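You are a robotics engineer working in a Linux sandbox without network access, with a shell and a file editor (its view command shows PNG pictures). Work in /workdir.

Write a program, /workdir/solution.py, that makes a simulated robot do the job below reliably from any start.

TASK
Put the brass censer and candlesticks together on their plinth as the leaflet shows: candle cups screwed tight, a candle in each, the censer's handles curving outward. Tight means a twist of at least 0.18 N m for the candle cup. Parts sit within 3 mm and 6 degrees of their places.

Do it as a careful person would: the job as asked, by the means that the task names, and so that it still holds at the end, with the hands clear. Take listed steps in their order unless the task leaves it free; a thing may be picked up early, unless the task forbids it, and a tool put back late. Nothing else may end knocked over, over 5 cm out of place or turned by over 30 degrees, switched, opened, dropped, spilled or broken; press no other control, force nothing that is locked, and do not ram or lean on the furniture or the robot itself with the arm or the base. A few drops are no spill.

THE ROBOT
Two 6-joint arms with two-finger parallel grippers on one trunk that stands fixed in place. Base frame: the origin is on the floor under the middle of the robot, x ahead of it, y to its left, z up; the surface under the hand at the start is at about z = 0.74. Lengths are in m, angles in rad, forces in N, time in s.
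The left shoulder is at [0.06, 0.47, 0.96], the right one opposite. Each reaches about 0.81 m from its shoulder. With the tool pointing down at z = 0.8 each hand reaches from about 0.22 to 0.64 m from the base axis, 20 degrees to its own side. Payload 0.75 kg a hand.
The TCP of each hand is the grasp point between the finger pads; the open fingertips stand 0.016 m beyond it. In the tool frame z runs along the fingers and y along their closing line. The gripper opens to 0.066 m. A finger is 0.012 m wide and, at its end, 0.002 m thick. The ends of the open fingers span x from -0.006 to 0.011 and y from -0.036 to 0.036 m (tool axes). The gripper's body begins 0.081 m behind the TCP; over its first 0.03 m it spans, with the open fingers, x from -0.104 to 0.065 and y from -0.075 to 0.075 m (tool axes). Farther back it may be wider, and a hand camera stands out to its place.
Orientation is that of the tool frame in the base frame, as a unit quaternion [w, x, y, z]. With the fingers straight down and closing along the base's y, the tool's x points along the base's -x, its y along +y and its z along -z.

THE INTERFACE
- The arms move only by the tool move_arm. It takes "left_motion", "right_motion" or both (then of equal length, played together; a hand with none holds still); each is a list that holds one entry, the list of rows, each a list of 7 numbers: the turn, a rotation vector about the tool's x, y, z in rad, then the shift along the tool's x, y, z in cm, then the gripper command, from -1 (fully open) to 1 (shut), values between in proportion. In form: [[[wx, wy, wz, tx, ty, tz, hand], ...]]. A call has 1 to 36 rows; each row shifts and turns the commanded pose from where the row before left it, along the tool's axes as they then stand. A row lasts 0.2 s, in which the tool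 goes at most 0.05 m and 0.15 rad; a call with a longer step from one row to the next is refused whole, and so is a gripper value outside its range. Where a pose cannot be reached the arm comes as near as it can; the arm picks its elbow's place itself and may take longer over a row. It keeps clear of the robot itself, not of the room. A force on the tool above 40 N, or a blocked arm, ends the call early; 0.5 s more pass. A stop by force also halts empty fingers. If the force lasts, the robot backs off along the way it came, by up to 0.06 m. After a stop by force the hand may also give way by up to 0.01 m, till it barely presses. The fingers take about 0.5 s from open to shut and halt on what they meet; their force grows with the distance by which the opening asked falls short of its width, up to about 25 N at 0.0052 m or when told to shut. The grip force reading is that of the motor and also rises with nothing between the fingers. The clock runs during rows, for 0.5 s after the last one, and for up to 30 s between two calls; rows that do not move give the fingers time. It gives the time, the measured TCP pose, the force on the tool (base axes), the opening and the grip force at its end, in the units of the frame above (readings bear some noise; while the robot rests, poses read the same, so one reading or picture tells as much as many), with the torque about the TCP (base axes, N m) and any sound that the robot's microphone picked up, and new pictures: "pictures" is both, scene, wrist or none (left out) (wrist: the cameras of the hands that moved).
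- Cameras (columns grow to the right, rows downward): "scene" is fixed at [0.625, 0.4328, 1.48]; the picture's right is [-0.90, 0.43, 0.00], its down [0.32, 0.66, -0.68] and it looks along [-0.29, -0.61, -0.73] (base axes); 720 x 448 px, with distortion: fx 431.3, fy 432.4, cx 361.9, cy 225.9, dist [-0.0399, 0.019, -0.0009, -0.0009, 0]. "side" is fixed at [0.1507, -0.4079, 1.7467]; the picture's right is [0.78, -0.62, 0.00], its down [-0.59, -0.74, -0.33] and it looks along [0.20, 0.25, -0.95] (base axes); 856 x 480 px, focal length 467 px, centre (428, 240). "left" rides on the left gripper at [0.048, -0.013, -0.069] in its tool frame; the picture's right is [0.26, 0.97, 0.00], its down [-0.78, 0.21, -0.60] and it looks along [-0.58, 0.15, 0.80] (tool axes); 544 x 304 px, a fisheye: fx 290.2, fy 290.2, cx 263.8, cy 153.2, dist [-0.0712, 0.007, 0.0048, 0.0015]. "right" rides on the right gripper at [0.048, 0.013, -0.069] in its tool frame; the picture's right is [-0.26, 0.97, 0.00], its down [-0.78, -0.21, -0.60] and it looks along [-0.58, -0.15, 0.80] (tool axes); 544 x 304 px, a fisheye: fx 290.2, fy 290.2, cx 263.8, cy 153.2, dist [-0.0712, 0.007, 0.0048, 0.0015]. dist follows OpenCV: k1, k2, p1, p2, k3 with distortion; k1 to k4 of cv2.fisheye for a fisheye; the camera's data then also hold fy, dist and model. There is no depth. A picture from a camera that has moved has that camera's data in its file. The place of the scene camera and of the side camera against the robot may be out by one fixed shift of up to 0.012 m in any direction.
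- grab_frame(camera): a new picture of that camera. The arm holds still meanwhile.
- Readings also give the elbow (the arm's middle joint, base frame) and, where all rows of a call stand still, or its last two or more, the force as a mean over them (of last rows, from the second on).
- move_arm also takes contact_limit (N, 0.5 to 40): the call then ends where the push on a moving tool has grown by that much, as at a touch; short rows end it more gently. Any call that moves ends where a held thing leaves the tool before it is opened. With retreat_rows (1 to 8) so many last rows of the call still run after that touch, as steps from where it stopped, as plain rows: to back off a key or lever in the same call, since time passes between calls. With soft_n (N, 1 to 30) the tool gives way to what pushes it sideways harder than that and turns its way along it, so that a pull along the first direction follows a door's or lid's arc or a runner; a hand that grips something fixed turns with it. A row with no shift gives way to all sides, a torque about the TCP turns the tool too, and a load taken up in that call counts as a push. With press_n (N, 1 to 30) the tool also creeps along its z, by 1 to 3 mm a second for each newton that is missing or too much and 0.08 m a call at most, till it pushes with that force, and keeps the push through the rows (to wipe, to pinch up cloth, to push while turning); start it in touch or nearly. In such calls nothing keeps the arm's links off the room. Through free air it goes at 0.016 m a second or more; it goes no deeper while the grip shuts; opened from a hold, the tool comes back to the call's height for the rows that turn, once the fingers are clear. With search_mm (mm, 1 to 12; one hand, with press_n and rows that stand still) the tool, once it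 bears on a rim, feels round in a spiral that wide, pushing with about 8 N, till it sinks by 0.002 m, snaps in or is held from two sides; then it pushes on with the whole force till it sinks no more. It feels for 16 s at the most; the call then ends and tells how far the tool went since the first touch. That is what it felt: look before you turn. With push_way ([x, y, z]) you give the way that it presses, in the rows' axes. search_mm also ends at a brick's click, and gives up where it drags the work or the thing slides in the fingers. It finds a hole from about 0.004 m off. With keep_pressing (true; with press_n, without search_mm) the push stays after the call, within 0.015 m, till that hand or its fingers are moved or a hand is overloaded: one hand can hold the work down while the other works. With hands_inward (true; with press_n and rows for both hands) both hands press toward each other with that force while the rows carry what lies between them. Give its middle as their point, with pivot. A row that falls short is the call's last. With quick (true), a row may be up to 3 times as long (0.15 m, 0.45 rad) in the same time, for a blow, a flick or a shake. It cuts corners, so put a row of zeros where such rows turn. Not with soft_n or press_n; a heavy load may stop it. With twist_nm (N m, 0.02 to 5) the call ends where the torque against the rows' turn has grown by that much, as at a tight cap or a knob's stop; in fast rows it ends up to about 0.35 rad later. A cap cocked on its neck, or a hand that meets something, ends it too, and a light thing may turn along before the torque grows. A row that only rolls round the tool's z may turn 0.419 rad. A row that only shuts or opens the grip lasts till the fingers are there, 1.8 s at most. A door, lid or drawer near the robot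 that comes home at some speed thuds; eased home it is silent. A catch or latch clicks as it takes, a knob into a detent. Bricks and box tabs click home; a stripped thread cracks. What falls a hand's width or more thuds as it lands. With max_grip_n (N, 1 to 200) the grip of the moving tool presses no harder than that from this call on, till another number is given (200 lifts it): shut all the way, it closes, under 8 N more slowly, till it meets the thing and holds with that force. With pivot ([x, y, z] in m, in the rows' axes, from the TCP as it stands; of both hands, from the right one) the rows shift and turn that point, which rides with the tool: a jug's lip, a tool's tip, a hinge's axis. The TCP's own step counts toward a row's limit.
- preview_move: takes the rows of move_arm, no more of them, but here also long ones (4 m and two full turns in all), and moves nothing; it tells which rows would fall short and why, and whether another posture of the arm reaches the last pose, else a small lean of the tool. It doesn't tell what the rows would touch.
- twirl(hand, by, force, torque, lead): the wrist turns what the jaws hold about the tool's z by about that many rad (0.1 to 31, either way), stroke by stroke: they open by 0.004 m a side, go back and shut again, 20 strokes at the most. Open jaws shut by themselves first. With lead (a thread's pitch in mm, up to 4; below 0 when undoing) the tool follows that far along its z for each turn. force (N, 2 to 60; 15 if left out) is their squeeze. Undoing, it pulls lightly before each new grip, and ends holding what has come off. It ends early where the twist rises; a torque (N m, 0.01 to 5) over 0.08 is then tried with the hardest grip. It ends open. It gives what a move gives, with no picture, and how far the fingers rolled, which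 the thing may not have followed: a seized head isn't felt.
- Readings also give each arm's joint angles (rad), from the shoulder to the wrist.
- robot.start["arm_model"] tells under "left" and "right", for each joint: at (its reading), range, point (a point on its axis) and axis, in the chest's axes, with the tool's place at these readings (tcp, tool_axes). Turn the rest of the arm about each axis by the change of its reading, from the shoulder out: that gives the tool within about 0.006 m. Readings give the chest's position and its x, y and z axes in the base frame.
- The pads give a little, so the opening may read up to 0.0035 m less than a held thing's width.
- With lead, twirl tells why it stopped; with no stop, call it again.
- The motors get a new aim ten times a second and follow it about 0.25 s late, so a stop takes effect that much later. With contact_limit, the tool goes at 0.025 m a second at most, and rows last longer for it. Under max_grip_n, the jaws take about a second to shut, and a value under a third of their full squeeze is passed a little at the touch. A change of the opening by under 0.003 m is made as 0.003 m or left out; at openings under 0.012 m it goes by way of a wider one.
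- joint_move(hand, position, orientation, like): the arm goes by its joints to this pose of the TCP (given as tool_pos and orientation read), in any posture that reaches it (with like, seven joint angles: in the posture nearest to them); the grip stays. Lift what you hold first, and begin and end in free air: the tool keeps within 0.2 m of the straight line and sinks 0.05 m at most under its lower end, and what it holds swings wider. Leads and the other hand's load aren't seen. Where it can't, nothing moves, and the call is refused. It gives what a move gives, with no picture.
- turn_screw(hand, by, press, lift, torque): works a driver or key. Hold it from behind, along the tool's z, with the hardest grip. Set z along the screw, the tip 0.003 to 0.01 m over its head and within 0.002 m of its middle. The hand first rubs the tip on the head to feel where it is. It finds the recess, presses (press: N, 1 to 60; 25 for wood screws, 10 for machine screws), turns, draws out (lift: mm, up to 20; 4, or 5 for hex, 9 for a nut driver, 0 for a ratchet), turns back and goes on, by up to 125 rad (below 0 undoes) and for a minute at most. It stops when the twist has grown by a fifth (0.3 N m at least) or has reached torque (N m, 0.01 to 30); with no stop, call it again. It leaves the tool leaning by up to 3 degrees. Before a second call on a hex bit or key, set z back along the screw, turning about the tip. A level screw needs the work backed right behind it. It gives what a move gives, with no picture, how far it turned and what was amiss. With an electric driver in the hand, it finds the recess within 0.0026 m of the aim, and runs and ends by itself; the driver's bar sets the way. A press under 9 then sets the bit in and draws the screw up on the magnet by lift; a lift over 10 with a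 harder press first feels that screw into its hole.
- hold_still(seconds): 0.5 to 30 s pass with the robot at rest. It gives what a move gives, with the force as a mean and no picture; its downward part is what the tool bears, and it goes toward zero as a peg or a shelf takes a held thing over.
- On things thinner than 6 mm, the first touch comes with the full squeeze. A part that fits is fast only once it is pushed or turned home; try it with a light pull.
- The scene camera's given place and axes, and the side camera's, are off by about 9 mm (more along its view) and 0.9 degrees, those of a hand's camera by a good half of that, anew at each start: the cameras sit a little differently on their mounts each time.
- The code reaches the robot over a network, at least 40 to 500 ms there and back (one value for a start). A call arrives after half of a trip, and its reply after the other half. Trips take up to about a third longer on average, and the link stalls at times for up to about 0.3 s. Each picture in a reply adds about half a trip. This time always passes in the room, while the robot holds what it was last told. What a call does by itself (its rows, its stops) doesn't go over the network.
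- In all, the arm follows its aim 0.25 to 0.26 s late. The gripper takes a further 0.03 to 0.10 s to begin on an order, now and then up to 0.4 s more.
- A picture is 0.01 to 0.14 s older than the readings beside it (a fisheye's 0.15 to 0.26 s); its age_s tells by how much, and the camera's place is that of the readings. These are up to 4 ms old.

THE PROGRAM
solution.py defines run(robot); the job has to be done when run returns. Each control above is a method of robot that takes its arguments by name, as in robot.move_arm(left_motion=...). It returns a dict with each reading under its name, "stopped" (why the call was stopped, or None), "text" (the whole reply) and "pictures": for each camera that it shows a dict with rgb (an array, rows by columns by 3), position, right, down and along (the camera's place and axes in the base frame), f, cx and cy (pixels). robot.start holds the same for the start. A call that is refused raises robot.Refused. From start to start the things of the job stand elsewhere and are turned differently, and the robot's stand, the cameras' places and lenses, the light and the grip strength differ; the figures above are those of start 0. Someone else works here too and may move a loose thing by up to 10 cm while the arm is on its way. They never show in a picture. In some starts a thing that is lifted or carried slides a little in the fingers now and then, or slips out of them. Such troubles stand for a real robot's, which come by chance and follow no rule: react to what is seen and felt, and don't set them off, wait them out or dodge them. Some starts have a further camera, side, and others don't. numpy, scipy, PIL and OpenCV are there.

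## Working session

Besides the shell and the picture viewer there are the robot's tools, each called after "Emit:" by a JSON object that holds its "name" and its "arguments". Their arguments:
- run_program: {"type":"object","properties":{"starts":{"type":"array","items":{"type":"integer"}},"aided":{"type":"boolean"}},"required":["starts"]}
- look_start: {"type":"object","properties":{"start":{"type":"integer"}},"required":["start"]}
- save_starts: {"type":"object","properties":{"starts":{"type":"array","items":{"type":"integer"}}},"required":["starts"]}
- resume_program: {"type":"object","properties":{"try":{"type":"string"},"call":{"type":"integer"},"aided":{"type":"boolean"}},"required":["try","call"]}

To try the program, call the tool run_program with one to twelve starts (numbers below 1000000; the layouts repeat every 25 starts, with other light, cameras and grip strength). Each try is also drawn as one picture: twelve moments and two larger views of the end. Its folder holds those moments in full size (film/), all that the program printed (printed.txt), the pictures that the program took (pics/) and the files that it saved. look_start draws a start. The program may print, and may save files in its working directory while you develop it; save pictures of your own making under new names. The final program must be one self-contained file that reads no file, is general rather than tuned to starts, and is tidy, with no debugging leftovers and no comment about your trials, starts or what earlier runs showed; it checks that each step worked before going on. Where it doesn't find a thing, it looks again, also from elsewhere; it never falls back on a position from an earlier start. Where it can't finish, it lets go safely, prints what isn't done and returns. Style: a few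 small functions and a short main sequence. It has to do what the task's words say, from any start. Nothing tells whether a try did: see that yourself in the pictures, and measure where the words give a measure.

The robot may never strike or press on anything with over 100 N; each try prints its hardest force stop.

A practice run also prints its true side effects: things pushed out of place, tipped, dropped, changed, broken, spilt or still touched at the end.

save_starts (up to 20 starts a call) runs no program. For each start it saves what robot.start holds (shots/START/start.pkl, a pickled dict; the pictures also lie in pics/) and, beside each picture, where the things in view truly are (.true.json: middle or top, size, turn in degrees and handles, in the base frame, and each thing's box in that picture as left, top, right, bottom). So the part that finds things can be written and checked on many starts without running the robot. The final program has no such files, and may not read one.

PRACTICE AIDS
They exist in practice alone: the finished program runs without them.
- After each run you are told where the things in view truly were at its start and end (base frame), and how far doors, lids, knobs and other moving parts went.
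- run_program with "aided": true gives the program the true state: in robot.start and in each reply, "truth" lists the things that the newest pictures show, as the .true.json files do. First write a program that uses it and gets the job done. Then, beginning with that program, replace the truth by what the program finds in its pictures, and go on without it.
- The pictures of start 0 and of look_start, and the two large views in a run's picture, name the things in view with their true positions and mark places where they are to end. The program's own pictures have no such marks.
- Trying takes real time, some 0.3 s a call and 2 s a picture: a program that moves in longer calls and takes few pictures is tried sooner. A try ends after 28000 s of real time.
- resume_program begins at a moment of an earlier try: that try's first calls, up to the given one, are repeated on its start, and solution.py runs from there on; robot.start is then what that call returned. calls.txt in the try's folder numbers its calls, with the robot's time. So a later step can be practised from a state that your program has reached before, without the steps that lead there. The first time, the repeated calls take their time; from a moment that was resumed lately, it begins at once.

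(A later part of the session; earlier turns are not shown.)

```bash
cd /workdir; cat src/d_view.py src/e_fit.py src/f_world.py
```

```text
# ---------------------------------------------------------------- pictures

def ramp(value, zero, one):
    return np.clip((value - zero) / (one - zero), 0, 1)


def matter_maps(colour):
    """For each material, how much each pixel looks like it."""
    red, green, blue = np.moveaxis(colour + 4, -1, 0)
    warm, yellow = np.log(red / green), np.log(green / blue)
    brass = np.maximum(ramp(yellow, 0.55, 0.75), ramp(green, 238, 252))
    wood = ramp(yellow, 0.12, 0.25) * ramp(warm, 0.55, 0.4)
    table = np.percentile(green[wood > 0.9], 70) if (wood > 0.9).any() else 1
    return dict(brass=cv2.morphologyEx(brass, cv2.MORPH_CLOSE, np.ones((3, 3))),
                wax=ramp(warm, 0.85, 1.15) * ramp(yellow, 0.7, 0.5),
                wood=wood * ramp(yellow, 0.75, 0.6),
                rosewood=np.maximum(1 - wood, ramp(green / np.float32(table), 0.6, 0.4)),
                cloth=ramp(warm, 0.2, 0.35) * ramp(yellow, 0.28, 0.2))


class View:
    """A picture with its lens, its colour gradients and the camera's pose as far as it is known."""

    def __init__(self, picture, pose):
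        self.lens, self.pose = picture, pose
        self.colour = cv2.GaussianBlur(picture['rgb'].astype(np.float32), (0, 0), 0.7)
        self.slopes = [cv2.Scharr(self.colour, -1, *order, scale=1 / 32) for order in ((1, 0), (0, 1))]
        self.matter = matter_maps(self.colour)
        self.size = np.array(self.colour.shape[1::-1])

    @property
    def eye(self):
        return self.pose[:3, 3]

    def project(self, points):
        """The pixels at which points show."""
        lens = self.lens
        points = (points - self.eye) @ self.pose[:3, :3]
        off_axis = np.maximum(length(points[..., :2]), 1e-9)
        angle = np.arctan2(off_axis, points[..., 2])
        bent = angle * np.polyval([*lens['dist'][::-1], 1], np.minimum(angle, 1.3) ** 2)
        return points[..., :2] * (bent / off_axis)[..., None] * [lens['f'], lens['fy']] + [lens['cx'], lens['cy']]

    def sample(self, image, pixels):
        pixels = pixels.astype(np.float32)
        return cv2.remap(image, pixels, None, cv2.INTER_LINEAR, borderMode=cv2.BORDER_REPLICATE)

    def shows(self, points):
        pixels = self.project(points)
        return ((pixels > 4) & (pixels < self.size - 5)).all(-1)

    def contrast(self, pixels, normals):
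        """How strongly the colour changes along the normals."""
        across, down = (self.sample(slope, pixels) for slope in self.slopes)
        return length(across * normals[..., :1] + down * normals[..., 1:])

    def steps(self, pixels, normals, reach):
        """Edges on the normal through each pixel: offsets, and strengths from 0 to 1."""
        offsets = np.arange(-reach - 1, reach + 1.01, 0.5)
        line = pixels[:, None] + offsets[:, None] * normals[:, None]
        aside = normals[:, None, ::-1] * [1, -1]
        profile = sum(self.contrast(line + shift * aside, normals[:, None]) for shift in (-1.2, 0, 1.2)) / 3
        before, middle, after = profile[:, :-2], profile[:, 1:-1], profile[:, 2:]
        peak = (middle > before) & (middle >= after)
        shift = 0.25 * (before - after) / np.minimum(before - 2 * middle + after, -1e-6)
        strength = np.maximum(middle - 2.5, 0)
        strength = peak * strength / (strength + 8)
        best = np.argsort(-strength, 1)[:, :6]
        return [np.take_along_axis(a, best, 1) for a in (offsets[1:-1] + np.clip(shift, -0.5, 0.5), strength)]


# ---------------------------------------------------------------- fitting a shape to a picture

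def spread_of(shift, turn):
    """A pose's covariance from its deviations in mm and degrees, one for all three axes or one each."""
    return np.diag(np.r_[np.ones(3) * shift * MM, np.ones(3) * turn * DEG] ** 2)


def lever(points):
    """How points, given from a centre, move with a nudge about that centre."""
    turning = np.swapaxes(np.cross(np.eye(3), points[..., None, :]), -1, -2)
    return np.concatenate([np.broadcast_to(np.eye(3), turning.shape), turning], -1)


def hidden(eye, points, things):
    """Which points the things hide from the eye."""
    result = np.zeros(len(points), bool)
    for thing in things:
        if not result.all():
            result[~result] = thing.hides(eye, points[~result])
    return result


class Trace:
    """The edges that a thing should show in a view, and how their pixels move when it is nudged."""

    def __init__(self, view, kind, pose, others, most=240):
        self.view, self.kind, shape = view, kind, kind.shape
        eye = apply(inverse(pose), view.eye)
        point, tangent, outward, contour, crease = shape.outline(eye)
        keep = np.flatnonzero((contour | crease) & view.shows(apply(pose, point)))
        stride = 1 + len(keep) // (2 * most)
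        keep = keep[::stride]
        keep = keep[~shape.hides(eye, point[keep])]
        keep = keep[~hidden(view.eye, apply(pose, point[keep]), others)]
        beyond = point[keep] + 1.5 * MM * unit(outward[keep])
        self.rim = contour[keep] & ~shape.hides(eye, beyond + 0.1 * unit(beyond - eye))
        self.weight = np.where(contour[keep], 1, 0.5)
        points = apply(pose, point[keep])
        self.pixels = view.project(points)
        slopes = np.stack([view.project(points + 1e-5 * axis) - self.pixels for axis in np.eye(3)], -1) / 1e-5
        along, out = (np.einsum('nij,nj->ni', slopes, v[keep] @ pose[:3, :3].T) for v in (tangent, outward))
        self.normals = unit(along)[:, ::-1] * [1, -1]
        self.normals *= np.where((self.normals * out).sum(1) < 0, -1, 1)[:, None]
        self.motion = slopes @ lever(points - pose[:3, 3])
        self.across = np.einsum('ni,nij->nj', self.normals, self.motion)
        self.extent = (length(along) * shape.pitch * stride)[self.rim].sum()

    def border(self, pixels, normals, margin):
        """How much the thing's material lies inside the pixels and not outside."""
        inside, outside = (self.view.sample(self.view.matter[self.kind.matter], pixels + side * margin * normals)
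                           for side in (-1, 1))
        return inside * (1 - outside)

    def rate(self, nudges, margin):
        """How well the rim lies on the picture after each nudge."""
        some = np.flatnonzero(self.rim)[::1 + self.rim.sum() // 70]
        pixels = self.pixels[some] + np.einsum('nij,kj->kni', self.motion[some], nudges)
        contrast = self.view.contrast(pixels, self.normals[some])
        return (self.border(pixels, self.normals[some], margin) + 0.5 * contrast / (contrast + 10)).mean(1)

    def doubt(self, spread):
        """How far the edges may be off, in pixels."""
        return np.sqrt(((self.across @ spread) * self.across).sum(1).mean())

    def seek(self, spread, count=700):
        """The best of many nudges within the spread, drawn ever closer round the best so far."""
        values, vectors = np.linalg.eigh(spread)
        root, best, scale = vectors * np.sqrt(np.maximum(values, 0)), np.zeros(6), 1.3
        draws, doubt = np.random.default_rng(0), self.doubt(spread)
        while scale * doubt > 1:
            tries = np.vstack([best, best + scale * draws.normal(size=(count, 6))])
            margin = np.clip(0.5 * scale * doubt, 2, max(2, self.extent / 40))
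            best = tries[np.argmax(self.rate(tries @ root.T, margin) - 0.004 * (tries ** 2).sum(1))]
            scale /= 2.2
        return root @ best

    def settle(self, spread, offset, blurs):
        """Draws the edges onto the picture's; offset is how far the pose is already from the expected one.

        Gives the further nudge, what the picture tells about it (matrix and vector) and the share of the
        edges that were met. A seventh unknown takes up a rim that shows a little too wide or too narrow.
        """
        found, strength = self.view.steps(self.pixels, self.normals, max(3, round(2.5 * blurs[0])))
        pixels = self.pixels[:, None] + found[..., None] * self.normals[:, None]
        border = self.border(pixels, self.normals[:, None], 2)
        strength = strength * np.where(self.rim[:, None], 0.4 + 0.6 * border, 0.7)
        design, nudge = np.c_[self.across, self.rim], np.zeros(7)
        for blur in blurs:
            pull = strength * np.exp(-0.5 * ((found - (design @ nudge)[:, None]) / blur) ** 2)
            met = pull.sum(1) / (pull.sum(1) + 0.1)
            weighted = design.T * met * self.weight / max(1, len(met) / 80) / (0.5 * blur) ** 2
            matrix = weighted @ design + np.diag([0] * 6 + [1 / 0.4 ** 2])
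            vector = weighted @ ((pull * found).sum(1) / (pull.sum(1) + 1e-9))
            link = matrix[:6, 6] / matrix[6, 6]
            info, told = matrix[:6, :6] - np.outer(link, matrix[6, :6]), vector[:6] - link * vector[6]
            told = told + info @ offset
            nudge[:6] = spread @ np.linalg.solve(np.eye(6) + info @ spread, told) - offset
            nudge[6] = (vector[6] - matrix[6, :6] @ nudge[:6]) / matrix[6, 6]
        return nudge[:6], info, told, np.average(met, weights=self.weight * (1 + self.rim))


@dataclass
class Fit:
    pose: np.ndarray
    info: np.ndarray
    told: np.ndarray
    met: float          # the share of the edges that were met
    border: float       # the share of the rim at which the material ends
    extent: float       # the rim's length in pixels


def fit(view, kind, expected, spread, others):
    """Fits a thing near its expected pose; None where too little of it would show."""
    pose = expected
    for stage in ('seek', (3, 3, 2.5, 2, 2, 1.5), (1.5, 1.5, 1.2, 1, 1, 1)):
        trace = Trace(view, kind, pose, others)
        if trace.rim.sum() < 10 or trace.extent < max(40, 10 * trace.doubt(spread) * (stage == 'seek')):
            return None
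        if stage == 'seek':
            nudge = trace.seek(spread) if trace.doubt(spread) > 1.5 else np.zeros(6)
        else:
            nudge, info, told, met = trace.settle(spread, gap(pose, expected), stage)
        pose = nudged(pose, nudge)
    border = trace.border((trace.pixels + trace.motion @ nudge)[None], trace.normals, 2.5)[0, trace.rim].mean()
    return Fit(pose, info, told, met, border, trace.extent)


# ---------------------------------------------------------------- what is known of the things' places

def carried(arm_to_point, axes=np.eye(3)):
    """How a point moves and turns with a nudge, given in those axes, of the thing that carries it."""
    return np.vstack([lever(arm_to_point), np.eye(6)[3:]]) @ block_diag(axes, axes)


class Body:
    """A thing with its pose on its parent: another thing, a hand or, with none, the table."""

    def __init__(self, kind):
        self.kind, self.parent, self.local = kind, None, np.eye(4)
        self.seen = None        # in the newest picture: True, False, or None if it was out of sight
        self.sightings = 0

    @property
    def pose(self):
        return self.local if self.parent is None else self.parent.pose @ self.local

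    @property
    def place(self):
        return self.pose[:3, 3]

    def rests_on(self, other):
        return self.parent is other or isinstance(self.parent, Body) and self.parent.rests_on(other)

    def motion(self, point):
        return carried(point - self.place, np.eye(3) if self.parent is None else self.parent.pose[:3, :3])

    def correct(self, step):
        self.local = nudged(self.local, step)

    @property
    def dots(self):
        return apply(self.pose, self.kind.shape.dots)

    def hides(self, eye, points):
        inward = inverse(self.pose)
        return self.kind.shape.hides(apply(inward, eye), apply(inward, points))


class World:
    """A Kalman filter over the poses of all things and the errors of both arms."""

    def __init__(self):
        self.cov, self.slots, self.bodies = np.zeros((0, 0)), {}, []
        self.back = 0.5         # the farthest x of any thing

    def reset(self, node, spread):
        """Forgets what was known of a thing or an arm, but for this spread."""
        if node not in self.slots:
            self.slots[node] = slice(len(self.cov), len(self.cov) + len(spread))
            self.cov = block_diag(self.cov, spread)
        self.fade(self.slots[node], 0, spread)

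    def fade(self, slot, kept, spread):
        self.cov[slot] *= kept
        self.cov[:, slot] *= kept
        self.cov[slot, slot] += spread

    def loosen(self, body, spread):
        self.fade(self.slots[body], 1, spread)

    def put(self, body, parent, pose, spread):
        """Notes that a body is now on that parent."""
        body.parent, body.local = parent, pose if parent is None else inverse(parent.pose) @ pose
        self.reset(body, spread)
        if body not in self.bodies:
            self.bodies.append(body)
        return body

    def forget(self, body):
        self.bodies = [b for b in self.bodies if b is not body and not b.rests_on(body)]

    def of_kind(self, kind):
        return [body for body in self.bodies if body.kind is kind]

    def motion(self, node, point):
        """How a point that rides on the node moves with each of the unknowns."""
        rows = np.zeros((6, len(self.cov)))
        while node is not None:
            rows[:, self.slots[node]] = node.motion(point)
            node = node.parent
        return rows

    def measure(self, arm, view, body):
        """Fits one body to the view and learns from it."""
        view.pose = arm.camera
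        link = self.motion(body, body.place) - self.motion(arm, body.place)
        ray = body.place - view.eye
        noise = spread_of(0.1 + 0.7 * length(ray), 0.02 / body.kind.shape.size)
        noise[:3, :3] += np.outer(ray, ray) * 0.004 ** 2
        spread = link @ self.cov @ link.T + noise
        others = [arm] + [other for other in self.bodies if other is not body]
        found = fit(view, body.kind, body.pose, spread, others)
        body.found = found  # dbg
        body.seen = None if found is None else bool(found.met > 0.55 and found.border > 0.2)
        if body.seen:
            gain = self.cov @ link.T @ np.linalg.inv(np.eye(6) + found.info @ spread)
            step = gain @ found.told
            self.cov = self.cov - gain @ found.info @ link @ self.cov
            self.cov = (self.cov + self.cov.T) / 2
            for node, slot in self.slots.items():
                node.correct(step[slot])
            view.pose = arm.camera
            body.sightings += 1
        return body.seen

    def study(self, arm, view):
        """Fits all bodies to the view: first what is in the hand, then the large and the well known."""
        def order(body):
            size = body.kind.shape.size / length(body.place - view.eye)
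            doubt = np.sqrt(np.trace(self.cov[self.slots[body], self.slots[body]][:3, :3]))
            return body.parent is not arm, -size / (doubt + 3 * MM)

        for body in sorted(self.bodies, key=order):
            body.seen = None
            if length(body.place - view.eye) < 0.4 + body.kind.shape.size / 2:
                self.measure(arm, view, body)
```

```bash
cd /workdir; cat src/g_arm.py src/h_travel.py
```

```text
# ---------------------------------------------------------------- the arms

JOINTS = [0, 1, 3, 4, 5, 6]
WIDEST = 0.066
FINGER_HULLS = [ConvexHull(np.array(corners) * MM).equations for corners in (
    [(9, 0, 16), (-1, 0, 16), (-23, 0, -45), (16, 0, -45), (14, 21, -19), (-14, 21, -19)],
    [(14, 19, -17), (16, 31, -21), (17, 36, -32), (21, 33, -55), (-21, 36, -30), (-26, 0, -55), (16, 0, -55),
     (-26, 55, -60)])]


class Trouble(Exception):
    """A step did not work out."""


def within_hull(eye, points, planes, margin):
    """Which lines from the eye to the points pass through a convex hull."""
    start, end = (p @ planes[:, :3].T + planes[:, 3] - margin for p in (eye, points))
    crossing = start / np.where(start == end, 1e-12, start - end)
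    enter, leave = np.where(start > 0, crossing, 0).max(1), np.where(end > 0, crossing, 1).min(1)
    return (enter < leave) & ~((start > 0) & (end > 0)).any(1)


class Linkage:
    """An arm's geometry, with the errors by which its hand lies elsewhere than it is read.

    The errors: joint offsets, sag, play, the hand's mount, the shoulder's mount, and a rest that holds
    only near the present posture.
    """
    parent = None
    REST = spread_of(1.0, 0.25)
    SPREAD = block_diag(np.diag(np.r_[[0.03] * 6, 0.05, 0.05, 0.3, [0.003] * 6] ** 2),
                        spread_of(1.5, 0.5), spread_of(3, 0.3), REST)

    def __init__(self, start, side):
        model = start['arm_model'][side]
        chest = frame(start['chest position'], np.array(start['chest axes']).T)
        self.zero = np.array(model['at'])[JOINTS]
        self.axes = unit(np.array(model['axis'])[JOINTS] @ chest[:3, :3].T)
        self.points = apply(chest, np.array(model['point'])[JOINTS])
        self.tool = chest @ frame(model['tcp'], Rotation.from_matrix(np.array(model['tool_axes']).T).as_matrix())
        self.low, self.high = (np.array(model['range'])[JOINTS] + [0.08, -0.08]).T
        self.low[2], self.low[4] = 0.33, 0.3        # short of the stretched elbow and the straight wrist
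        self.shoulder = self.points[1]
        self.errors = np.zeros(len(self.SPREAD))
        self.joints, self.slack, self.misread = self.zero, np.zeros(6), np.eye(4)

    def chain(self, joints):
        """The tool's pose by the plain geometry, and the joints' axes and places."""
        pose, axes, points = np.eye(4), [], []
        for axis, point, angle in zip(self.axes, self.points, joints - self.zero):
            axes.append(pose[:3, :3] @ axis)
            points.append(apply(pose, point))
            turn = frame(turn=axis * angle)
            turn[:3, 3] = point - turn[:3, :3] @ point
            pose = pose @ turn
        return pose @ self.tool, np.array(axes), np.array(points)

    def bending(self, joints):
        """How the true joint angles depend on the first errors."""
        pose, _, points = self.chain(joints)
        outward = unit((points[4] - self.shoulder) * [1, 1, 0])
        elbow, wrist, hand = (np.array([points[2], points[4], apply(pose, -0.1 * UP)]) - self.shoulder) @ outward
        sag = np.zeros((6, 3))
        sag[[1, 2, 4], [0, 1, 2]] = 0.8 * elbow + 0.4 * wrist + hand, 0.4 * wrist + hand - 1.4 * elbow, wrist - hand
        return np.c_[np.eye(6), sag, np.diag(self.slack)]

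    def hand_at(self, joints):
        """The hand's true pose at these joint readings, and how it moves with each joint."""
        bend, mount, base, rest = np.split(self.errors, [15, 21, 27])
        pose, axes, points = self.chain(joints + self.bending(joints) @ bend)
        slopes = np.vstack([np.cross(axes, pose[:3, 3] - points).T, axes.T])
        stand = frame(self.shoulder + base[:3], base[3:]) @ frame(-self.shoulder)
        return nudged(stand @ pose @ self.misread @ frame(mount[:3], mount[3:]), rest), slopes

    def correct(self, step):
        self.errors = self.errors + step
        self.pose, slopes = self.hand_at(self.joints)
        self.effects = np.c_[slopes @ self.bending(self.joints), carried(np.zeros(3), self.pose[:3, :3]),
                             carried(self.pose[:3, 3] - self.shoulder), np.eye(6)]

    def motion(self, point):
        return carried(point - self.pose[:3, 3]) @ self.effects

    def posture_toward(self, goal):
        """An ordinary posture, with the arm and the hand turned the way of the goal."""
        bearings = [np.arctan2(*(place - self.shoulder)[1::-1]) for place in (goal[:3, 3], self.points[4])]
        joints = np.array([self.zero[0] + self.axes[0, 2] * (bearings[0] - bearings[1]), 0.5, 1.2, 0, 1.4, 0])
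        pose, axes, _ = self.chain(joints)
        joints[5] = wrap(np.sign(axes[5, 2]) * (heading(goal) - heading(pose)))
        return joints

    def solve(self, goal, joints=None, stiff=0.3):
        """The joints that bring the hand nearest to a pose, and by how much they miss it.

        stiff is the length by which a turn's error counts against a shift's.
        """
        joints = np.clip(self.posture_toward(goal) if joints is None else joints, self.low, self.high)
        weights = np.repeat([1, stiff], 3)
        for _ in range(25):
            pose, slopes = self.hand_at(joints)
            miss, slopes = gap(goal, pose) * weights, slopes * weights[:, None]
            for _ in range(2):
                step = np.linalg.solve(slopes.T @ slopes + 1e-5 * np.eye(6), slopes.T @ miss)
                stuck = (joints <= self.low) & (step < 0) | (joints >= self.high) & (step > 0)
                slopes = slopes * ~stuck
            joints = np.clip(joints + step / max(1, abs(step).max() / 0.4), self.low, self.high)
            if abs(step).max() < 1e-4:
                break
        return joints, length(miss)


class Arm(Linkage):
    """Moves an arm by its joints, taking up the band in which each of them sticks."""

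    def __init__(self, robot, world, side):
        super().__init__(robot.start, side)
        self.robot, self.world, self.side = robot, world, side
        world.reset(self, self.SPREAD)
        self.note(robot.start)
        picture = robot.start['pictures'][side]
        axes = Rotation.from_matrix(np.array([picture[k] for k in ('right', 'down', 'along')]).T).as_matrix()
        self.mount = inverse(self.read) @ frame(picture['position'], axes)
        self.band, self.opening = np.zeros(6), WIDEST
        self.lose_aim()

    @property
    def camera(self):
        return self.pose @ self.mount

    @property
    def place(self):
        return self.pose[:3, 3]

    @property
    def load(self):
        return next((body for body in self.world.bodies if body.parent is self), None)

    def hides(self, eye, points):
        """Which points lie behind the fingers."""
        inward, result = inverse(self.pose), np.zeros(len(points), bool)
        for side in (-1, 1):
            start, ends = (apply(inward, p) * [1, side, 1] - [0, self.width / 2, 0] for p in (eye, points))
            for planes in FINGER_HULLS:
                result |= within_hull(start, ends, planes, 1.2 * MM)
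        return result

    def note(self, reply):
        """Takes in the readings of a reply."""
        joints = np.array(reply[self.side + '_joint angles'])[JOINTS]
        kept, end = np.exp(-length(joints - self.joints) / 0.6), self.world.slots[self].stop
        self.world.fade(slice(end - 6, end), kept, (1 - kept ** 2) * self.REST)
        self.errors[-6:] *= kept
        w, *xyz = reply[self.side + '_orientation']
        self.read = frame(reply[self.side + '_tool_pos'], Rotation.from_quat([*xyz, w]).as_matrix())
        self.joints, self.misread = joints, inverse(self.chain(joints)[0]) @ self.read
        self.width, self.reply = reply[self.side + '_gripper_width'], reply
        self.correct(0)
        return reply

    def lose_aim(self):
        """After a stop the robot goes on from about where the hand is."""
        self.aim, self.command, self.slack, self.anchored = self.joints, self.read, np.zeros(6), False

    def anchor(self):
        """Sets the robot's commanded pose to a known one; the hand must be in free air."""
        self.command = self.chain(self.aim)[0]
        *xyz, w = Rotation.from_matrix(self.command[:3, :3]).as_quat()
        self.note(self.robot.joint_move(hand=self.side, position=self.command[:3, 3].tolist(), orientation=[w, *xyz],
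                                        like=np.insert(self.aim, 2, 0).tolist()))
        self.anchored = True

    def send(self, commands, **options):
        """Plays commanded poses; tells whether they ran to their end."""
        rows = []
        for command in commands:
            whole = gap(command, self.command)
            count = int(max(length(whole[:3]) / 0.047, length(whole[3:]) / 0.14)) + 1
            for _ in range(count):
                shift, turn = whole.reshape(2, 3) / count @ self.command[:3, :3]
                rows.append([*turn, *100 * shift, 1 - 2 * self.opening / WIDEST])
                self.command = nudged(self.command, whole / count)
        for first in range(0, len(rows), 36):
            motion = {self.side + '_motion': [np.array(rows[first:first + 36]).tolist()]}
            if self.note(self.robot.move_arm(**motion, **options))['stopped']:
                self.lose_aim()
                return False
        return True

    def paced(self, path, speed):
        """Points along a path of joint angles, one for each row, easing in and out."""
        poses = [self.chain(joints)[0] for joints in path]
        steps = np.array([gap(b, a) for a, b in zip(poses, poses[1:])])
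        rows = np.max([abs(np.diff(path, axis=0))[:, :3].max(1) / 0.07, length(steps[:, :3]) / 0.025,
                       length(steps[:, 3:]) / 0.09], 0) / speed
        rows = np.r_[0, np.cumsum(rows + 1e-9)]
        share = np.linspace(0, 1, int(rows[-1]) + 3)[1:]
        return np.array([np.interp(share ** 2 * (3 - 2 * share) * rows[-1], rows, angles) for angles in path.T]).T

    def follow(self, path, speed=1.0, **options):
        """Goes along a path of joint angles."""
        aims, reached = [], self.joints
        for joints in self.paced(np.array([self.joints, *path]), speed):
            step = np.where(abs(joints - reached) > 0.0006, joints - reached, 0)
            slack = np.where(step, np.sign(step), self.slack)
            self.aim = self.aim + (slack - self.slack) * self.band / 2
            if not aims and (slack != self.slack).any():
                aims.append(self.aim)
            self.aim, self.slack, reached = self.aim + step, slack, reached + step
            aims.append(self.aim)
        return self.send([self.chain(aim)[0] for aim in aims + aims[-1:]], **options)

    def line_to(self, goal):
        """The joint path of a straight line."""
        whole, path = gap(goal, self.pose), [self.joints]
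        for share in np.linspace(0, 1, 2 + int(length(whole[:3]) / 0.015 + length(whole[3:]) / 0.2))[1:]:
            path.append(self.solve(nudged(self.pose, share * whole), path[-1])[0])
        return path[1:]

    def glide(self, goal, speed=0.5, **options):
        return self.follow(self.line_to(goal), speed, **options)

    def set_opening(self, opening, **options):
        self.opening = np.clip(opening, 0, WIDEST)
        self.send([self.command] * 4, **options)

    def learn_band(self):
        """Measures how far each joint trails its aim in both directions."""
        lags = []
        for step in (0.09, -0.09):
            self.follow([self.joints + step], 0.3)
            lags.append(self.aim - self.joints)
        self.band = 0.9 * np.clip(lags[0] - lags[1], 0, 0.07)

    def picture(self):
        self.send([self.command], pictures='wrist')
        return self.reply['pictures'][self.side]

    def look(self):
        """Takes a picture and learns from it."""
        view = View(self.picture(), self.camera)
        self.world.study(self, view)
        return view


def finger_edges(width):
    """Points on the fingertips' outline in the hand's frame, with the direction in which each finger ends."""
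    near, far, inner, outer = np.array([(9.14, 0.14, 16), (-1.14, 0, 16), (-10.2, 2.4, -10), (14.7, 15.5, -15)]) * MM
    rows = []
    for start, end, shares, outward in ((near, far, np.linspace(0.2, 0.8, 8), (0, -1, 0)),
                                        (far, inner, np.linspace(0.1, 1, 16), (0, -1, 0)),
                                        (near, outer, np.linspace(0.1, 0.75, 16), (1, 0, 1))):
        points = start + shares[:, None] * (end - start) + [0, width / 2, 0]
        rows += [np.stack(np.broadcast_arrays(points, unit(end - start), outward), 1) * [1, side, 1]
                 for side in (-1, 1)]
    return np.moveaxis(np.concatenate(rows), 1, 0)


def fit_mount(mount, width, pictures):
    """The camera's true pose on the hand, by the dark fingertips in the brightest of several pictures."""
    view = View(dict(pictures[0], rgb=np.max([picture['rgb'] for picture in pictures], 0)), mount)
    points, tangents, outward = finger_edges(width)
    pixels = view.project(points)
    normals = unit(view.project(points + 1e-4 * tangents) - pixels)[:, ::-1] * [1, -1]
    normals *= np.sign(((view.project(points + 1e-4 * outward) - pixels) * normals).sum(1))[:, None]

    def rate(shifts):
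        moved = view.project(points[::3] - shifts[:, None])
        inside, outside = (view.sample(view.colour, moved + side * normals[::3]).sum(-1) for side in (-2, 2))
        return np.clip(np.log((outside + 10) / (inside + 10)), -0.5, 0.8).mean(1)

    grid = np.stack(np.meshgrid(*[np.arange(-15, 15.1, 1) * MM] * 3), -1).reshape(-1, 3)
    nudge, spread = np.r_[grid[rate(grid).argmax()], 0, 0, 0], spread_of(5, 0.35)
    for blur in (3, 2, 2, 1.5, 1, 1, 1):
        pixels = []
        for change in np.vstack([np.zeros(6), 1e-6 * np.eye(6)]):
            view.pose = nudged(mount, nudge + change)
            pixels.append(view.project(points))
        design = ((np.array(pixels[1:]) - pixels[0]) * normals).sum(-1) / 1e-6
        found, strength = view.steps(pixels[0], normals, 6)
        pull = strength * np.exp(-0.5 * (found / blur) ** 2)
        weighted = design / (pull.sum(1) + 0.1) * 4
        nudge = nudge + np.linalg.solve(weighted * pull.sum(1) @ design.T + np.linalg.inv(spread),
                                        weighted @ (pull * found).sum(1) - np.linalg.solve(spread, nudge))
    return nudged(mount, nudge), (pull.sum(1) > 0.1).mean()


# ---------------------------------------------------------------- keeping clear

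def downward(place, bearing, pitch=0.0):
    """A hand pose whose camera looks toward the bearing, with the fingers swung out that way by the pitch."""
    return frame(place, UP * bearing) @ frame(turn=(0, np.pi - pitch, 0))


def hand_boxes(opening):
    """Boxes that hold the fingers, the gripper's body and its camera, as pairs of corners in the hand's frame."""
    fingers = np.array([[(-5, 0, 8), (11, 6, 16)], [(-8, 0, -2), (12, 11, 8)], [(-13, 0, -16), (15, 19, -2)],
                        [(-21, 0, -32), (17, 35, -16)], [(-27, 0, -81), (21, 42, -32)]]) * MM + [0, opening / 2, 0]
    rest = np.array([[(25, -35, -100), (68, 35, -55)], [(-45, -75, -160), (45, 75, -81)],
                     [(-104, -28, -160), (0, 28, -81)]]) * MM
    return np.concatenate([fingers, np.sort(fingers * [1, -1, 1], axis=1), rest])


class Room:
    """What the hand has to keep clear of: the things, the table, and the leaflet that leans back behind them."""

    def __init__(self, world, skip=None):
        standing = [body for body in world.bodies if body is not skip and not isinstance(body.parent, Arm)]
        self.dots = np.concatenate([np.zeros((0, 3))] + [body.dots for body in standing])
        self.back = world.back = max(world.back, self.dots[:, 0].max(initial=0))

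    def clearance(self, pose, boxes):
        """The least distance from these boxes of the hand to anything."""
        near = apply(inverse(pose), self.dots[length(self.dots[:, :2] - pose[:2, 3]) < 0.22])[:, None]
        things = length(np.maximum(np.maximum(boxes[:, 0] - near, near - boxes[:, 1]), 0)).min(initial=1)
        picks = np.indices((2, 2, 2)).reshape(3, -1).T
        x, _, z = apply(pose, boxes[:, picks, range(3)].reshape(-1, 3)).T
        leaflet = (self.back + 0.05 + 0.55 * (z - TABLE) - x).min()
        return min(things, leaflet, z.min() - TABLE + 8 * MM)


def travel(arm, joints):
    """Goes to a posture: straight up, across above all things, and straight down."""
    room, goal, boxes = Room(arm.world), arm.hand_at(joints)[0], hand_boxes(arm.opening)
    if arm.load:
        dots = apply(arm.load.local, arm.load.kind.shape.dots)
        boxes = np.concatenate([boxes, [[dots.min(0), dots.max(0)]]])
    for height in max(arm.place[2], goal[2, 3]) + np.arange(0, 0.2, 0.015):
        first, last = (arm.solve(raised(pose, height - pose[2, 3]), seed, 0.1)[0]
                       for pose, seed in ((arm.pose, arm.joints), (goal, joints)))
        if min(room.clearance(arm.hand_at(q)[0], boxes) for q in np.linspace(first, last, 16)) > 0.022:
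            break
    dbg('travel height %.3f' % height)
    for stop, speed in ((first, 0.7), (last, 1), (joints, 0.7)):
        if abs(stop - arm.joints).max() > 0.02 or stop is joints:
            if not arm.follow([stop], speed):
                raise Trouble(f'the {arm.side} arm was stopped: {arm.reply["stopped"]}')
        if not arm.anchored and stop is last:
            arm.anchor()


def look_at(arm, x, y, bearing, height=0.23):
    """Brings the camera over a place on the table, to look at it toward the bearing."""
    ahead = 0.45 * (height + 0.07) - 0.048
    pose = downward((x - ahead * np.cos(bearing), y - ahead * np.sin(bearing), TABLE + height), bearing)
    travel(arm, arm.solve(pose, stiff=0.1)[0])
```

```bash
cd /workdir; cat src/i_find.py src/z_harness.py tmp/e1.py tmp/dev.py tmp/sv.py tmp/fake.py
```

```text
# ---------------------------------------------------------------- finding things

def seeds(view, kind, places, others):
    """Poses among the places at which the kind's material fills its shape in the view, the best first."""
    shape, rated = kind.shape, []
    places = places[view.shows(places + shape.middle) & (length(places - view.eye) < 0.38 + shape.size / 3)]
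    places = places[~hidden(view.eye, places + shape.middle + 0.2 * unit(places + shape.middle - view.eye), others)]
    for angle in np.arange(0, kind.period or 0.1, 25 * DEG) if len(places) else ():
        spokes = apply(frame(turn=UP * angle), shape.dots[::1 + len(shape.dots) // 30] - shape.middle)
        inside, around = (view.sample(view.matter[kind.matter], view.project(
            places[:, None] + shape.middle + reach * spokes)).mean(1) for reach in (0.6, 1.6))
        rated += [(rate, frame(place, UP * angle)) for rate, place in zip(inside - 0.4 * around, places) if rate > 0.35]
    return [pose for _, pose in sorted(rated, key=lambda pair: -pair[0])[:120]]


def guesses(view, kind, area, others):
    """A few rough poses within the area (x range, y range) at which the kind's rim lies on the view's edges."""
    spacing = max(0.014, kind.shape.size / 5)
    level = TABLE if kind is PLINTH else TRAY
    places = np.stack(np.meshgrid(*(np.arange(*ends, spacing) for ends in area), [level]), -1).reshape(-1, 3)
    spread = spread_of(np.array([1, 1, 0]) * spacing / MM / 2.5, np.array([0, 0, 10 * bool(kind.period)]))
    rated, best = [], []
    for pose in seeds(view, kind, places, others):
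        trace = Trace(view, kind, pose, others, most=60)
        if trace.rim.sum() >= 12:
            nudge = trace.seek(spread, 150)
            rated.append((trace.rate(nudge[None], 2.5)[0] * min(1, trace.extent / 120), nudged(pose, nudge)))
    for _, pose in sorted(rated, key=lambda pair: -pair[0]):
        if sum(length(pose[:3, 3] - other[:3, 3]) < spacing for other in best) < 1 + bool(kind.period):
            best.append(pose)
    return best[:6]


def merit(view, kind, found):
    """How sure a fit is of a thing that stands free: its edges met, its material, and enough of it in sight."""
    if found is None:
        return 0
    hull = cv2.convexHull(np.float32(view.project(apply(found.pose, kind.shape.dots))))
    return found.met * found.border * min(1, found.extent / (0.75 * cv2.arcLength(hull, True)))


def matches(arm, view, kinds, area):
    """The merit, kind and pose of each likely thing in the view that is not known yet, the surest first."""
    world, found = arm.world, []
    others = [arm, *world.bodies]
    for kind in kinds:
        for pose in guesses(view, kind, area, others):
            link = world.motion(arm, pose[:3, 3])
            spread = link @ world.cov @ link.T + spread_of(np.array([3, 3, 1.5]), np.array([0.3, 0.3, 4]))
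            fitted = fit(view, kind, pose, spread, others)
            if (rate := merit(view, kind, fitted)) > 0.58:
                ray = fitted.pose[:3, 3] - view.eye
                place = view.eye + ray * (pose[2, 3] - view.eye[2]) / ray[2]
                found.append((rate, kind, frame(place, UP * heading(fitted.pose))))
            dbg('match', kind.name, pose[:2, 3] * 1000, round(float(rate), 2)) if rate > 0.45 else 0
    return sorted(found, key=lambda match: -match[0])


def covered(view, kind, pose, bodies):
    """Whether a known thing takes up the place of this one in the view."""
    middle = view.project(apply(pose, kind.shape.middle))
    hulls = (cv2.convexHull(np.float32(view.project(body.dots))) for body in bodies if body.kind not in RACKED)
    return any(cv2.pointPolygonTest(hull, middle.tolist(), False) >= 0 for hull in hulls)


def missing(world, kinds):
    return [kind for kind in kinds if len(world.of_kind(kind)) < 1 + (kind in PAIRS)]


def discover(arm, view, kinds, area):
    """Notes the missing things that show in the view, and drops those seen only once that it belies."""
    world = arm.world
    for body in world.bodies:
        if body.seen is False and body.sightings < 2:
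            dbg('forget', body.kind.name)
            world.forget(body)
    for _, kind, pose in matches(arm, view, missing(world, kinds), area):
        if missing(world, [kind]) and not covered(view, kind, pose, world.bodies):
            spread = spread_of(np.array([4, 4, 0.3 if kind is PLINTH else 1.5]), np.array([0.1, 0.1, 4]))
            body = world.put(Body(kind), None, pose, spread)
            if not world.measure(arm, view, body):
                world.forget(body)


def fill_rack(arm, view, rack):
    """Notes what stands in each of a rack's two holes, and which way round."""
    world, kind, spread = arm.world, RACKED[rack.kind], spread_of(np.array([1, 1, 0.7]), np.array([1.5, 1.5, 3]))
    for side in (-30, 30):
        poses = [rack.pose @ frame(np.array([0, side, 2.5]) * MM, UP * turn) for turn in (0, np.pi)]
        if missing(world, [kind]) and all(length(b.place - poses[0][:3, 3]) > 0.02 for b in world.of_kind(kind)):
            fits = [fit(view, kind, pose, spread, [arm, *world.bodies]) for pose in poses]
            rates = [found.met * found.border if found else 0 for found in fits]
            dbg('rack', kind.name, np.round(rates, 2))
            if max(rates) > 0.5:
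                world.measure(arm, view, world.put(Body(kind), rack, poses[np.argmax(rates)], spread))


import pickle, time, os, io, traceback
np.set_printoptions(suppress=True, linewidth=220, precision=2)
U = np.array([1e3, 1e3, 1e3, 57.3, 57.3, 57.3])
LOG, LOOKS, BASE = [], [0], [0]
def dbg(*a):
    with open('dbg.txt', 'a') as f: print('[%d]' % (BASE[0] + len(LOG)), *a, file=f)
def short(b): return b.kind.name.split()[-1][:4]
class Spy:
    def __init__(s, robot): s.robot, s.start, s.Refused = robot, robot.start, robot.Refused
    def __getattr__(s, name):
        def call(**kw):
            r = getattr(s.robot, name)(**kw)
            LOG.append((name, kw, {k: v for k, v in r.items() if k != 'pictures'}))
            if r.get('stopped'): dbg('STOP', name, r['stopped'])
            if 'sound' in r and r['sound']: dbg('SOUND', r['sound'])
            return r
        return call
_study = World.study
def study(self, arm, view):
    before = arm.camera; n = BASE[0] + len(LOG)
    _study(self, arm, view)
    held = arm.load
    dbg('look', arm.side[0], (gap(arm.camera, before) * U).round(1), ' '.join('%s%s%d/%d' % (short(b), '+' if b.seen else '!', b.found.met * 100, b.found.border * 100) for b in self.bodies if b.seen is False or b.seen and (b.parent is not None or length(b.place - arm.place) < .09)))
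    ids = {b: i for i, b in enumerate(self.bodies)}
    pickle.dump(dict(n=n, side=arm.side, png=cv2.imencode('.png', view.lens['rgb'])[1], lens={k: v for k, v in view.lens.items() if k != 'rgb'}, camera=arm.camera, before=before, hand=arm.pose, width=arm.width,
        joints=arm.joints, slack=arm.slack, aim=arm.aim, errors=arm.errors, read=arm.read,
        bodies=[(b.kind.name, b.pose, b.seen, 'hand' if b.parent is arm else ids.get(b.parent), b.local) for b in self.bodies]), open('look_%04d.pkl' % n, 'wb'))
World.study = study
def _names(): return {id(v): k for k, v in globals().items() if isinstance(v, (Kind, type))}
def save_state(tag, state, robot):
    names = _names(); names[id(robot)] = 'robot'
    class P(pickle.Pickler):
        def persistent_id(s, o): return names.get(id(o))
    for a in state.arms: a.reply = {k: v for k, v in a.reply.items() if k != 'pictures'}
    P(open('state_%04d.pkl' % (BASE[0] + len(LOG)), 'wb')).dump(state); dbg('state saved', tag)
def load_state(data, robot):
    class Q(pickle.Unpickler):
        def persistent_load(s, k): return robot if k == 'robot' else globals()[k]
    return Q(io.BytesIO(data)).load()
def run(robot):
    t = time.time()
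    try: main(Spy(robot))
    except Exception: dbg(traceback.format_exc()); print(traceback.format_exc()[-400:])
    pickle.dump(({k: v for k, v in robot.start.items()}, LOG), open('log.pkl', 'wb')); print('real %.0f s, cpu %.0f s, calls %d' % (time.time() - t, time.process_time(), len(LOG)))
LOOK={'right':[(.36,-.2,0),(.44,-.2,80),(.48,-.22,-10),(.42,-.25,-80),(.40,-.53,-90),(.42,-.56,90),(.45,-.56,0),(.32,-.56,170)],
      'left':[(.40,-.06,-70),(.37,.1,0),(.44,.1,-90),(.51,.11,-10),(.43,.13,70),(.30,-.03,-120)]}
def main(robot):
    w=World();A=[Arm(robot,w,s) for s in('left','right')];out=[]
    for a in A: a.anchor()
    for a in A:
        look_at(a,.40,.3*(1 if a.side=='left' else -1.4),0);a.learn_band();dbg(a.band*1000)
    for a in A[::-1]:
        for x,y,b in LOOK[a.side]:
            look_at(a,x,y,b*DEG);p=a.picture();dbg(a.side,x,y,b,a.joints,(a.aim-a.joints)*1000)
            out.append((a.side,a.reply,a.slack))
        look_at(a,.40,.3*(1 if a.side=='left' else -1.4),0)
    pickle.dump(out,open('survey.pkl','wb'))
import sys,pickle,json,glob,time; sys.path.insert(0,'/workdir/tmp')
from util import *
for f in sorted(glob.glob('/workdir/src/[a-y]_*.py')): exec(compile(open(f).read(),f,'exec'))
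np.set_printoptions(suppress=True,linewidth=220,precision=2)
from lay import truth
U=np.array([1e3,1e3,1e3,57.3,57.3,57.3])
def overlay(view,things,sc=2,label='',gam=.7):
    im=bgr(view.lens,label,sc,gam)
    for b in things:
        if not isinstance(b,Body): continue
        try: t=Trace(view,b.kind,b.pose,[o for o in things if o is not b])
        except Exception as e: continue
        col={True:(0,255,0),False:(0,0,255),None:(255,0,255)}[b.seen]
        for q,r in zip((t.pixels+.5)*sc-.5,t.rim): cv2.circle(im,(int(round(q[0])),int(round(q[1]))),1 if sc>1.7 else 0,col if r else (255,160,0),-1)
    return im
VERB=[0]
def dbg(*a):
    if VERB[0]: print('   ',*a)
from dev import *
class R: pass
ims=[];VERB[0]='-v' in sys.argv
for f in [g for f in sys.argv[1:] for g in glob.glob(f'/workdir/runs/{f}')]:
    s=int(f.split('start')[1]);R.start=pickle.load(open(f+'/log.pkl','rb'))[0];SV=pickle.load(open(f+'/survey.pkl','rb'))
    w=World();A={h:Arm(R,w,h) for h in('left','right')};t=time.time()
    for h,a in A.items():
        ps=[r['pictures'][h] for k,r,_ in SV if k==h][:3]
        m,q=fit_mount(a.mount,a.width,ps);print(h,gap(m,a.mount)*U,q);a.mount=m
    T=truth(s)
    for i,(h,r,sl) in enumerate(SV):
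        a=A[h];a.slack=sl;a.note(r);v=View(r['pictures'][h],a.camera);c0=a.camera;w.study(a,v);n=len(w.bodies);bad=[b.kind.name for b in w.bodies if b.seen is False]
        discover(a,v,*(([PLINTH],((.17,.72),(-.45,0))) if i<4 else (CENSER_PARTS,((.17,.72),(-.78,-.35))) if h=='right' else (CANDLESTICK_PARTS,((.17,.72),(-.12,.36)))))
        if bad or len(w.bodies)>n: print(i,h[0],(gap(a.camera,c0)*U).round(1),'pl',w.bodies[0].seen if w.bodies else '-',bad,[b.kind.name.split()[-1] for b in w.bodies[n:]])
        ims.append(overlay(v,[a]+w.bodies,.9,i))
    print('%.0fs'%(time.time()-t),[k.name for k in missing(w,CENSER_PARTS+CANDLESTICK_PARTS)],[(b.kind.name.split()[-1][:4],round(1e3*min([length(np.array(t['centre'])-apply(b.pose,b.kind.shape.middle)) for t in T if t['name'].endswith(b.kind.name)],default=0))) for b in w.bodies])
mont(ims[:28],4)
# perfect-tracking stand-in without pictures, for smoke tests
import os,sys,pickle,numpy as np
os.makedirs('/tmp/fake',exist_ok=True);os.chdir('/tmp/fake');os.system('rm -f *')
G={};exec(compile(open('/workdir/solution.py').read(),'solution.py','exec'),G)
class Fake:
    class Refused(Exception): pass
    def __init__(s,n):
        s.start=pickle.load(open(f'/workdir/shots/{n}/start.pkl','rb'));s.r=dict(s.start);s.L={h:G['Linkage'](s.start,h) for h in('left','right')};s.C={h:l.chain(l.joints)[0] for h,l in s.L.items()}
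    def out(s,h):
        l=s.L[h];l.joints,m=l.solve(s.C[h],l.joints);T=l.chain(l.joints)[0];*x,w=G['Rotation'].from_matrix(T[:3,:3]).as_quat()
        s.r=dict(s.r,**{h+'_tool_pos':T[:3,3].round(4),h+'_orientation':np.round([w,*x],3),h+'_joint angles':np.insert(l.joints,2,0).round(3)});return s.r
    def move_arm(s,**k):
        for h in s.L:
            if h+'_motion' in k:
                assert 0<len(k[h+'_motion'][0])<=36
                for r in k[h+'_motion'][0]:
                    assert np.linalg.norm(r[:3])<=.15 and np.linalg.norm(r[3:6])<=5 and abs(r[6])<=1
                    s.C[h]=s.C[h]@G['frame'](np.array(r[3:6])/100,r[:3]);s.r[h+'_gripper_width']=(1-r[6])*.033;o=s.out(h)
        return o
    def joint_move(s,hand,position,orientation,like=None):
        w,*x=orientation;s.C[hand]=G['frame'](position,G['Rotation'].from_quat([*x,w]).as_matrix());return s.out(hand)
    def grab_frame(s,camera): return s.r
G['run'](Fake(int(sys.argv[1]) if len(sys.argv)>1 else 0))
```

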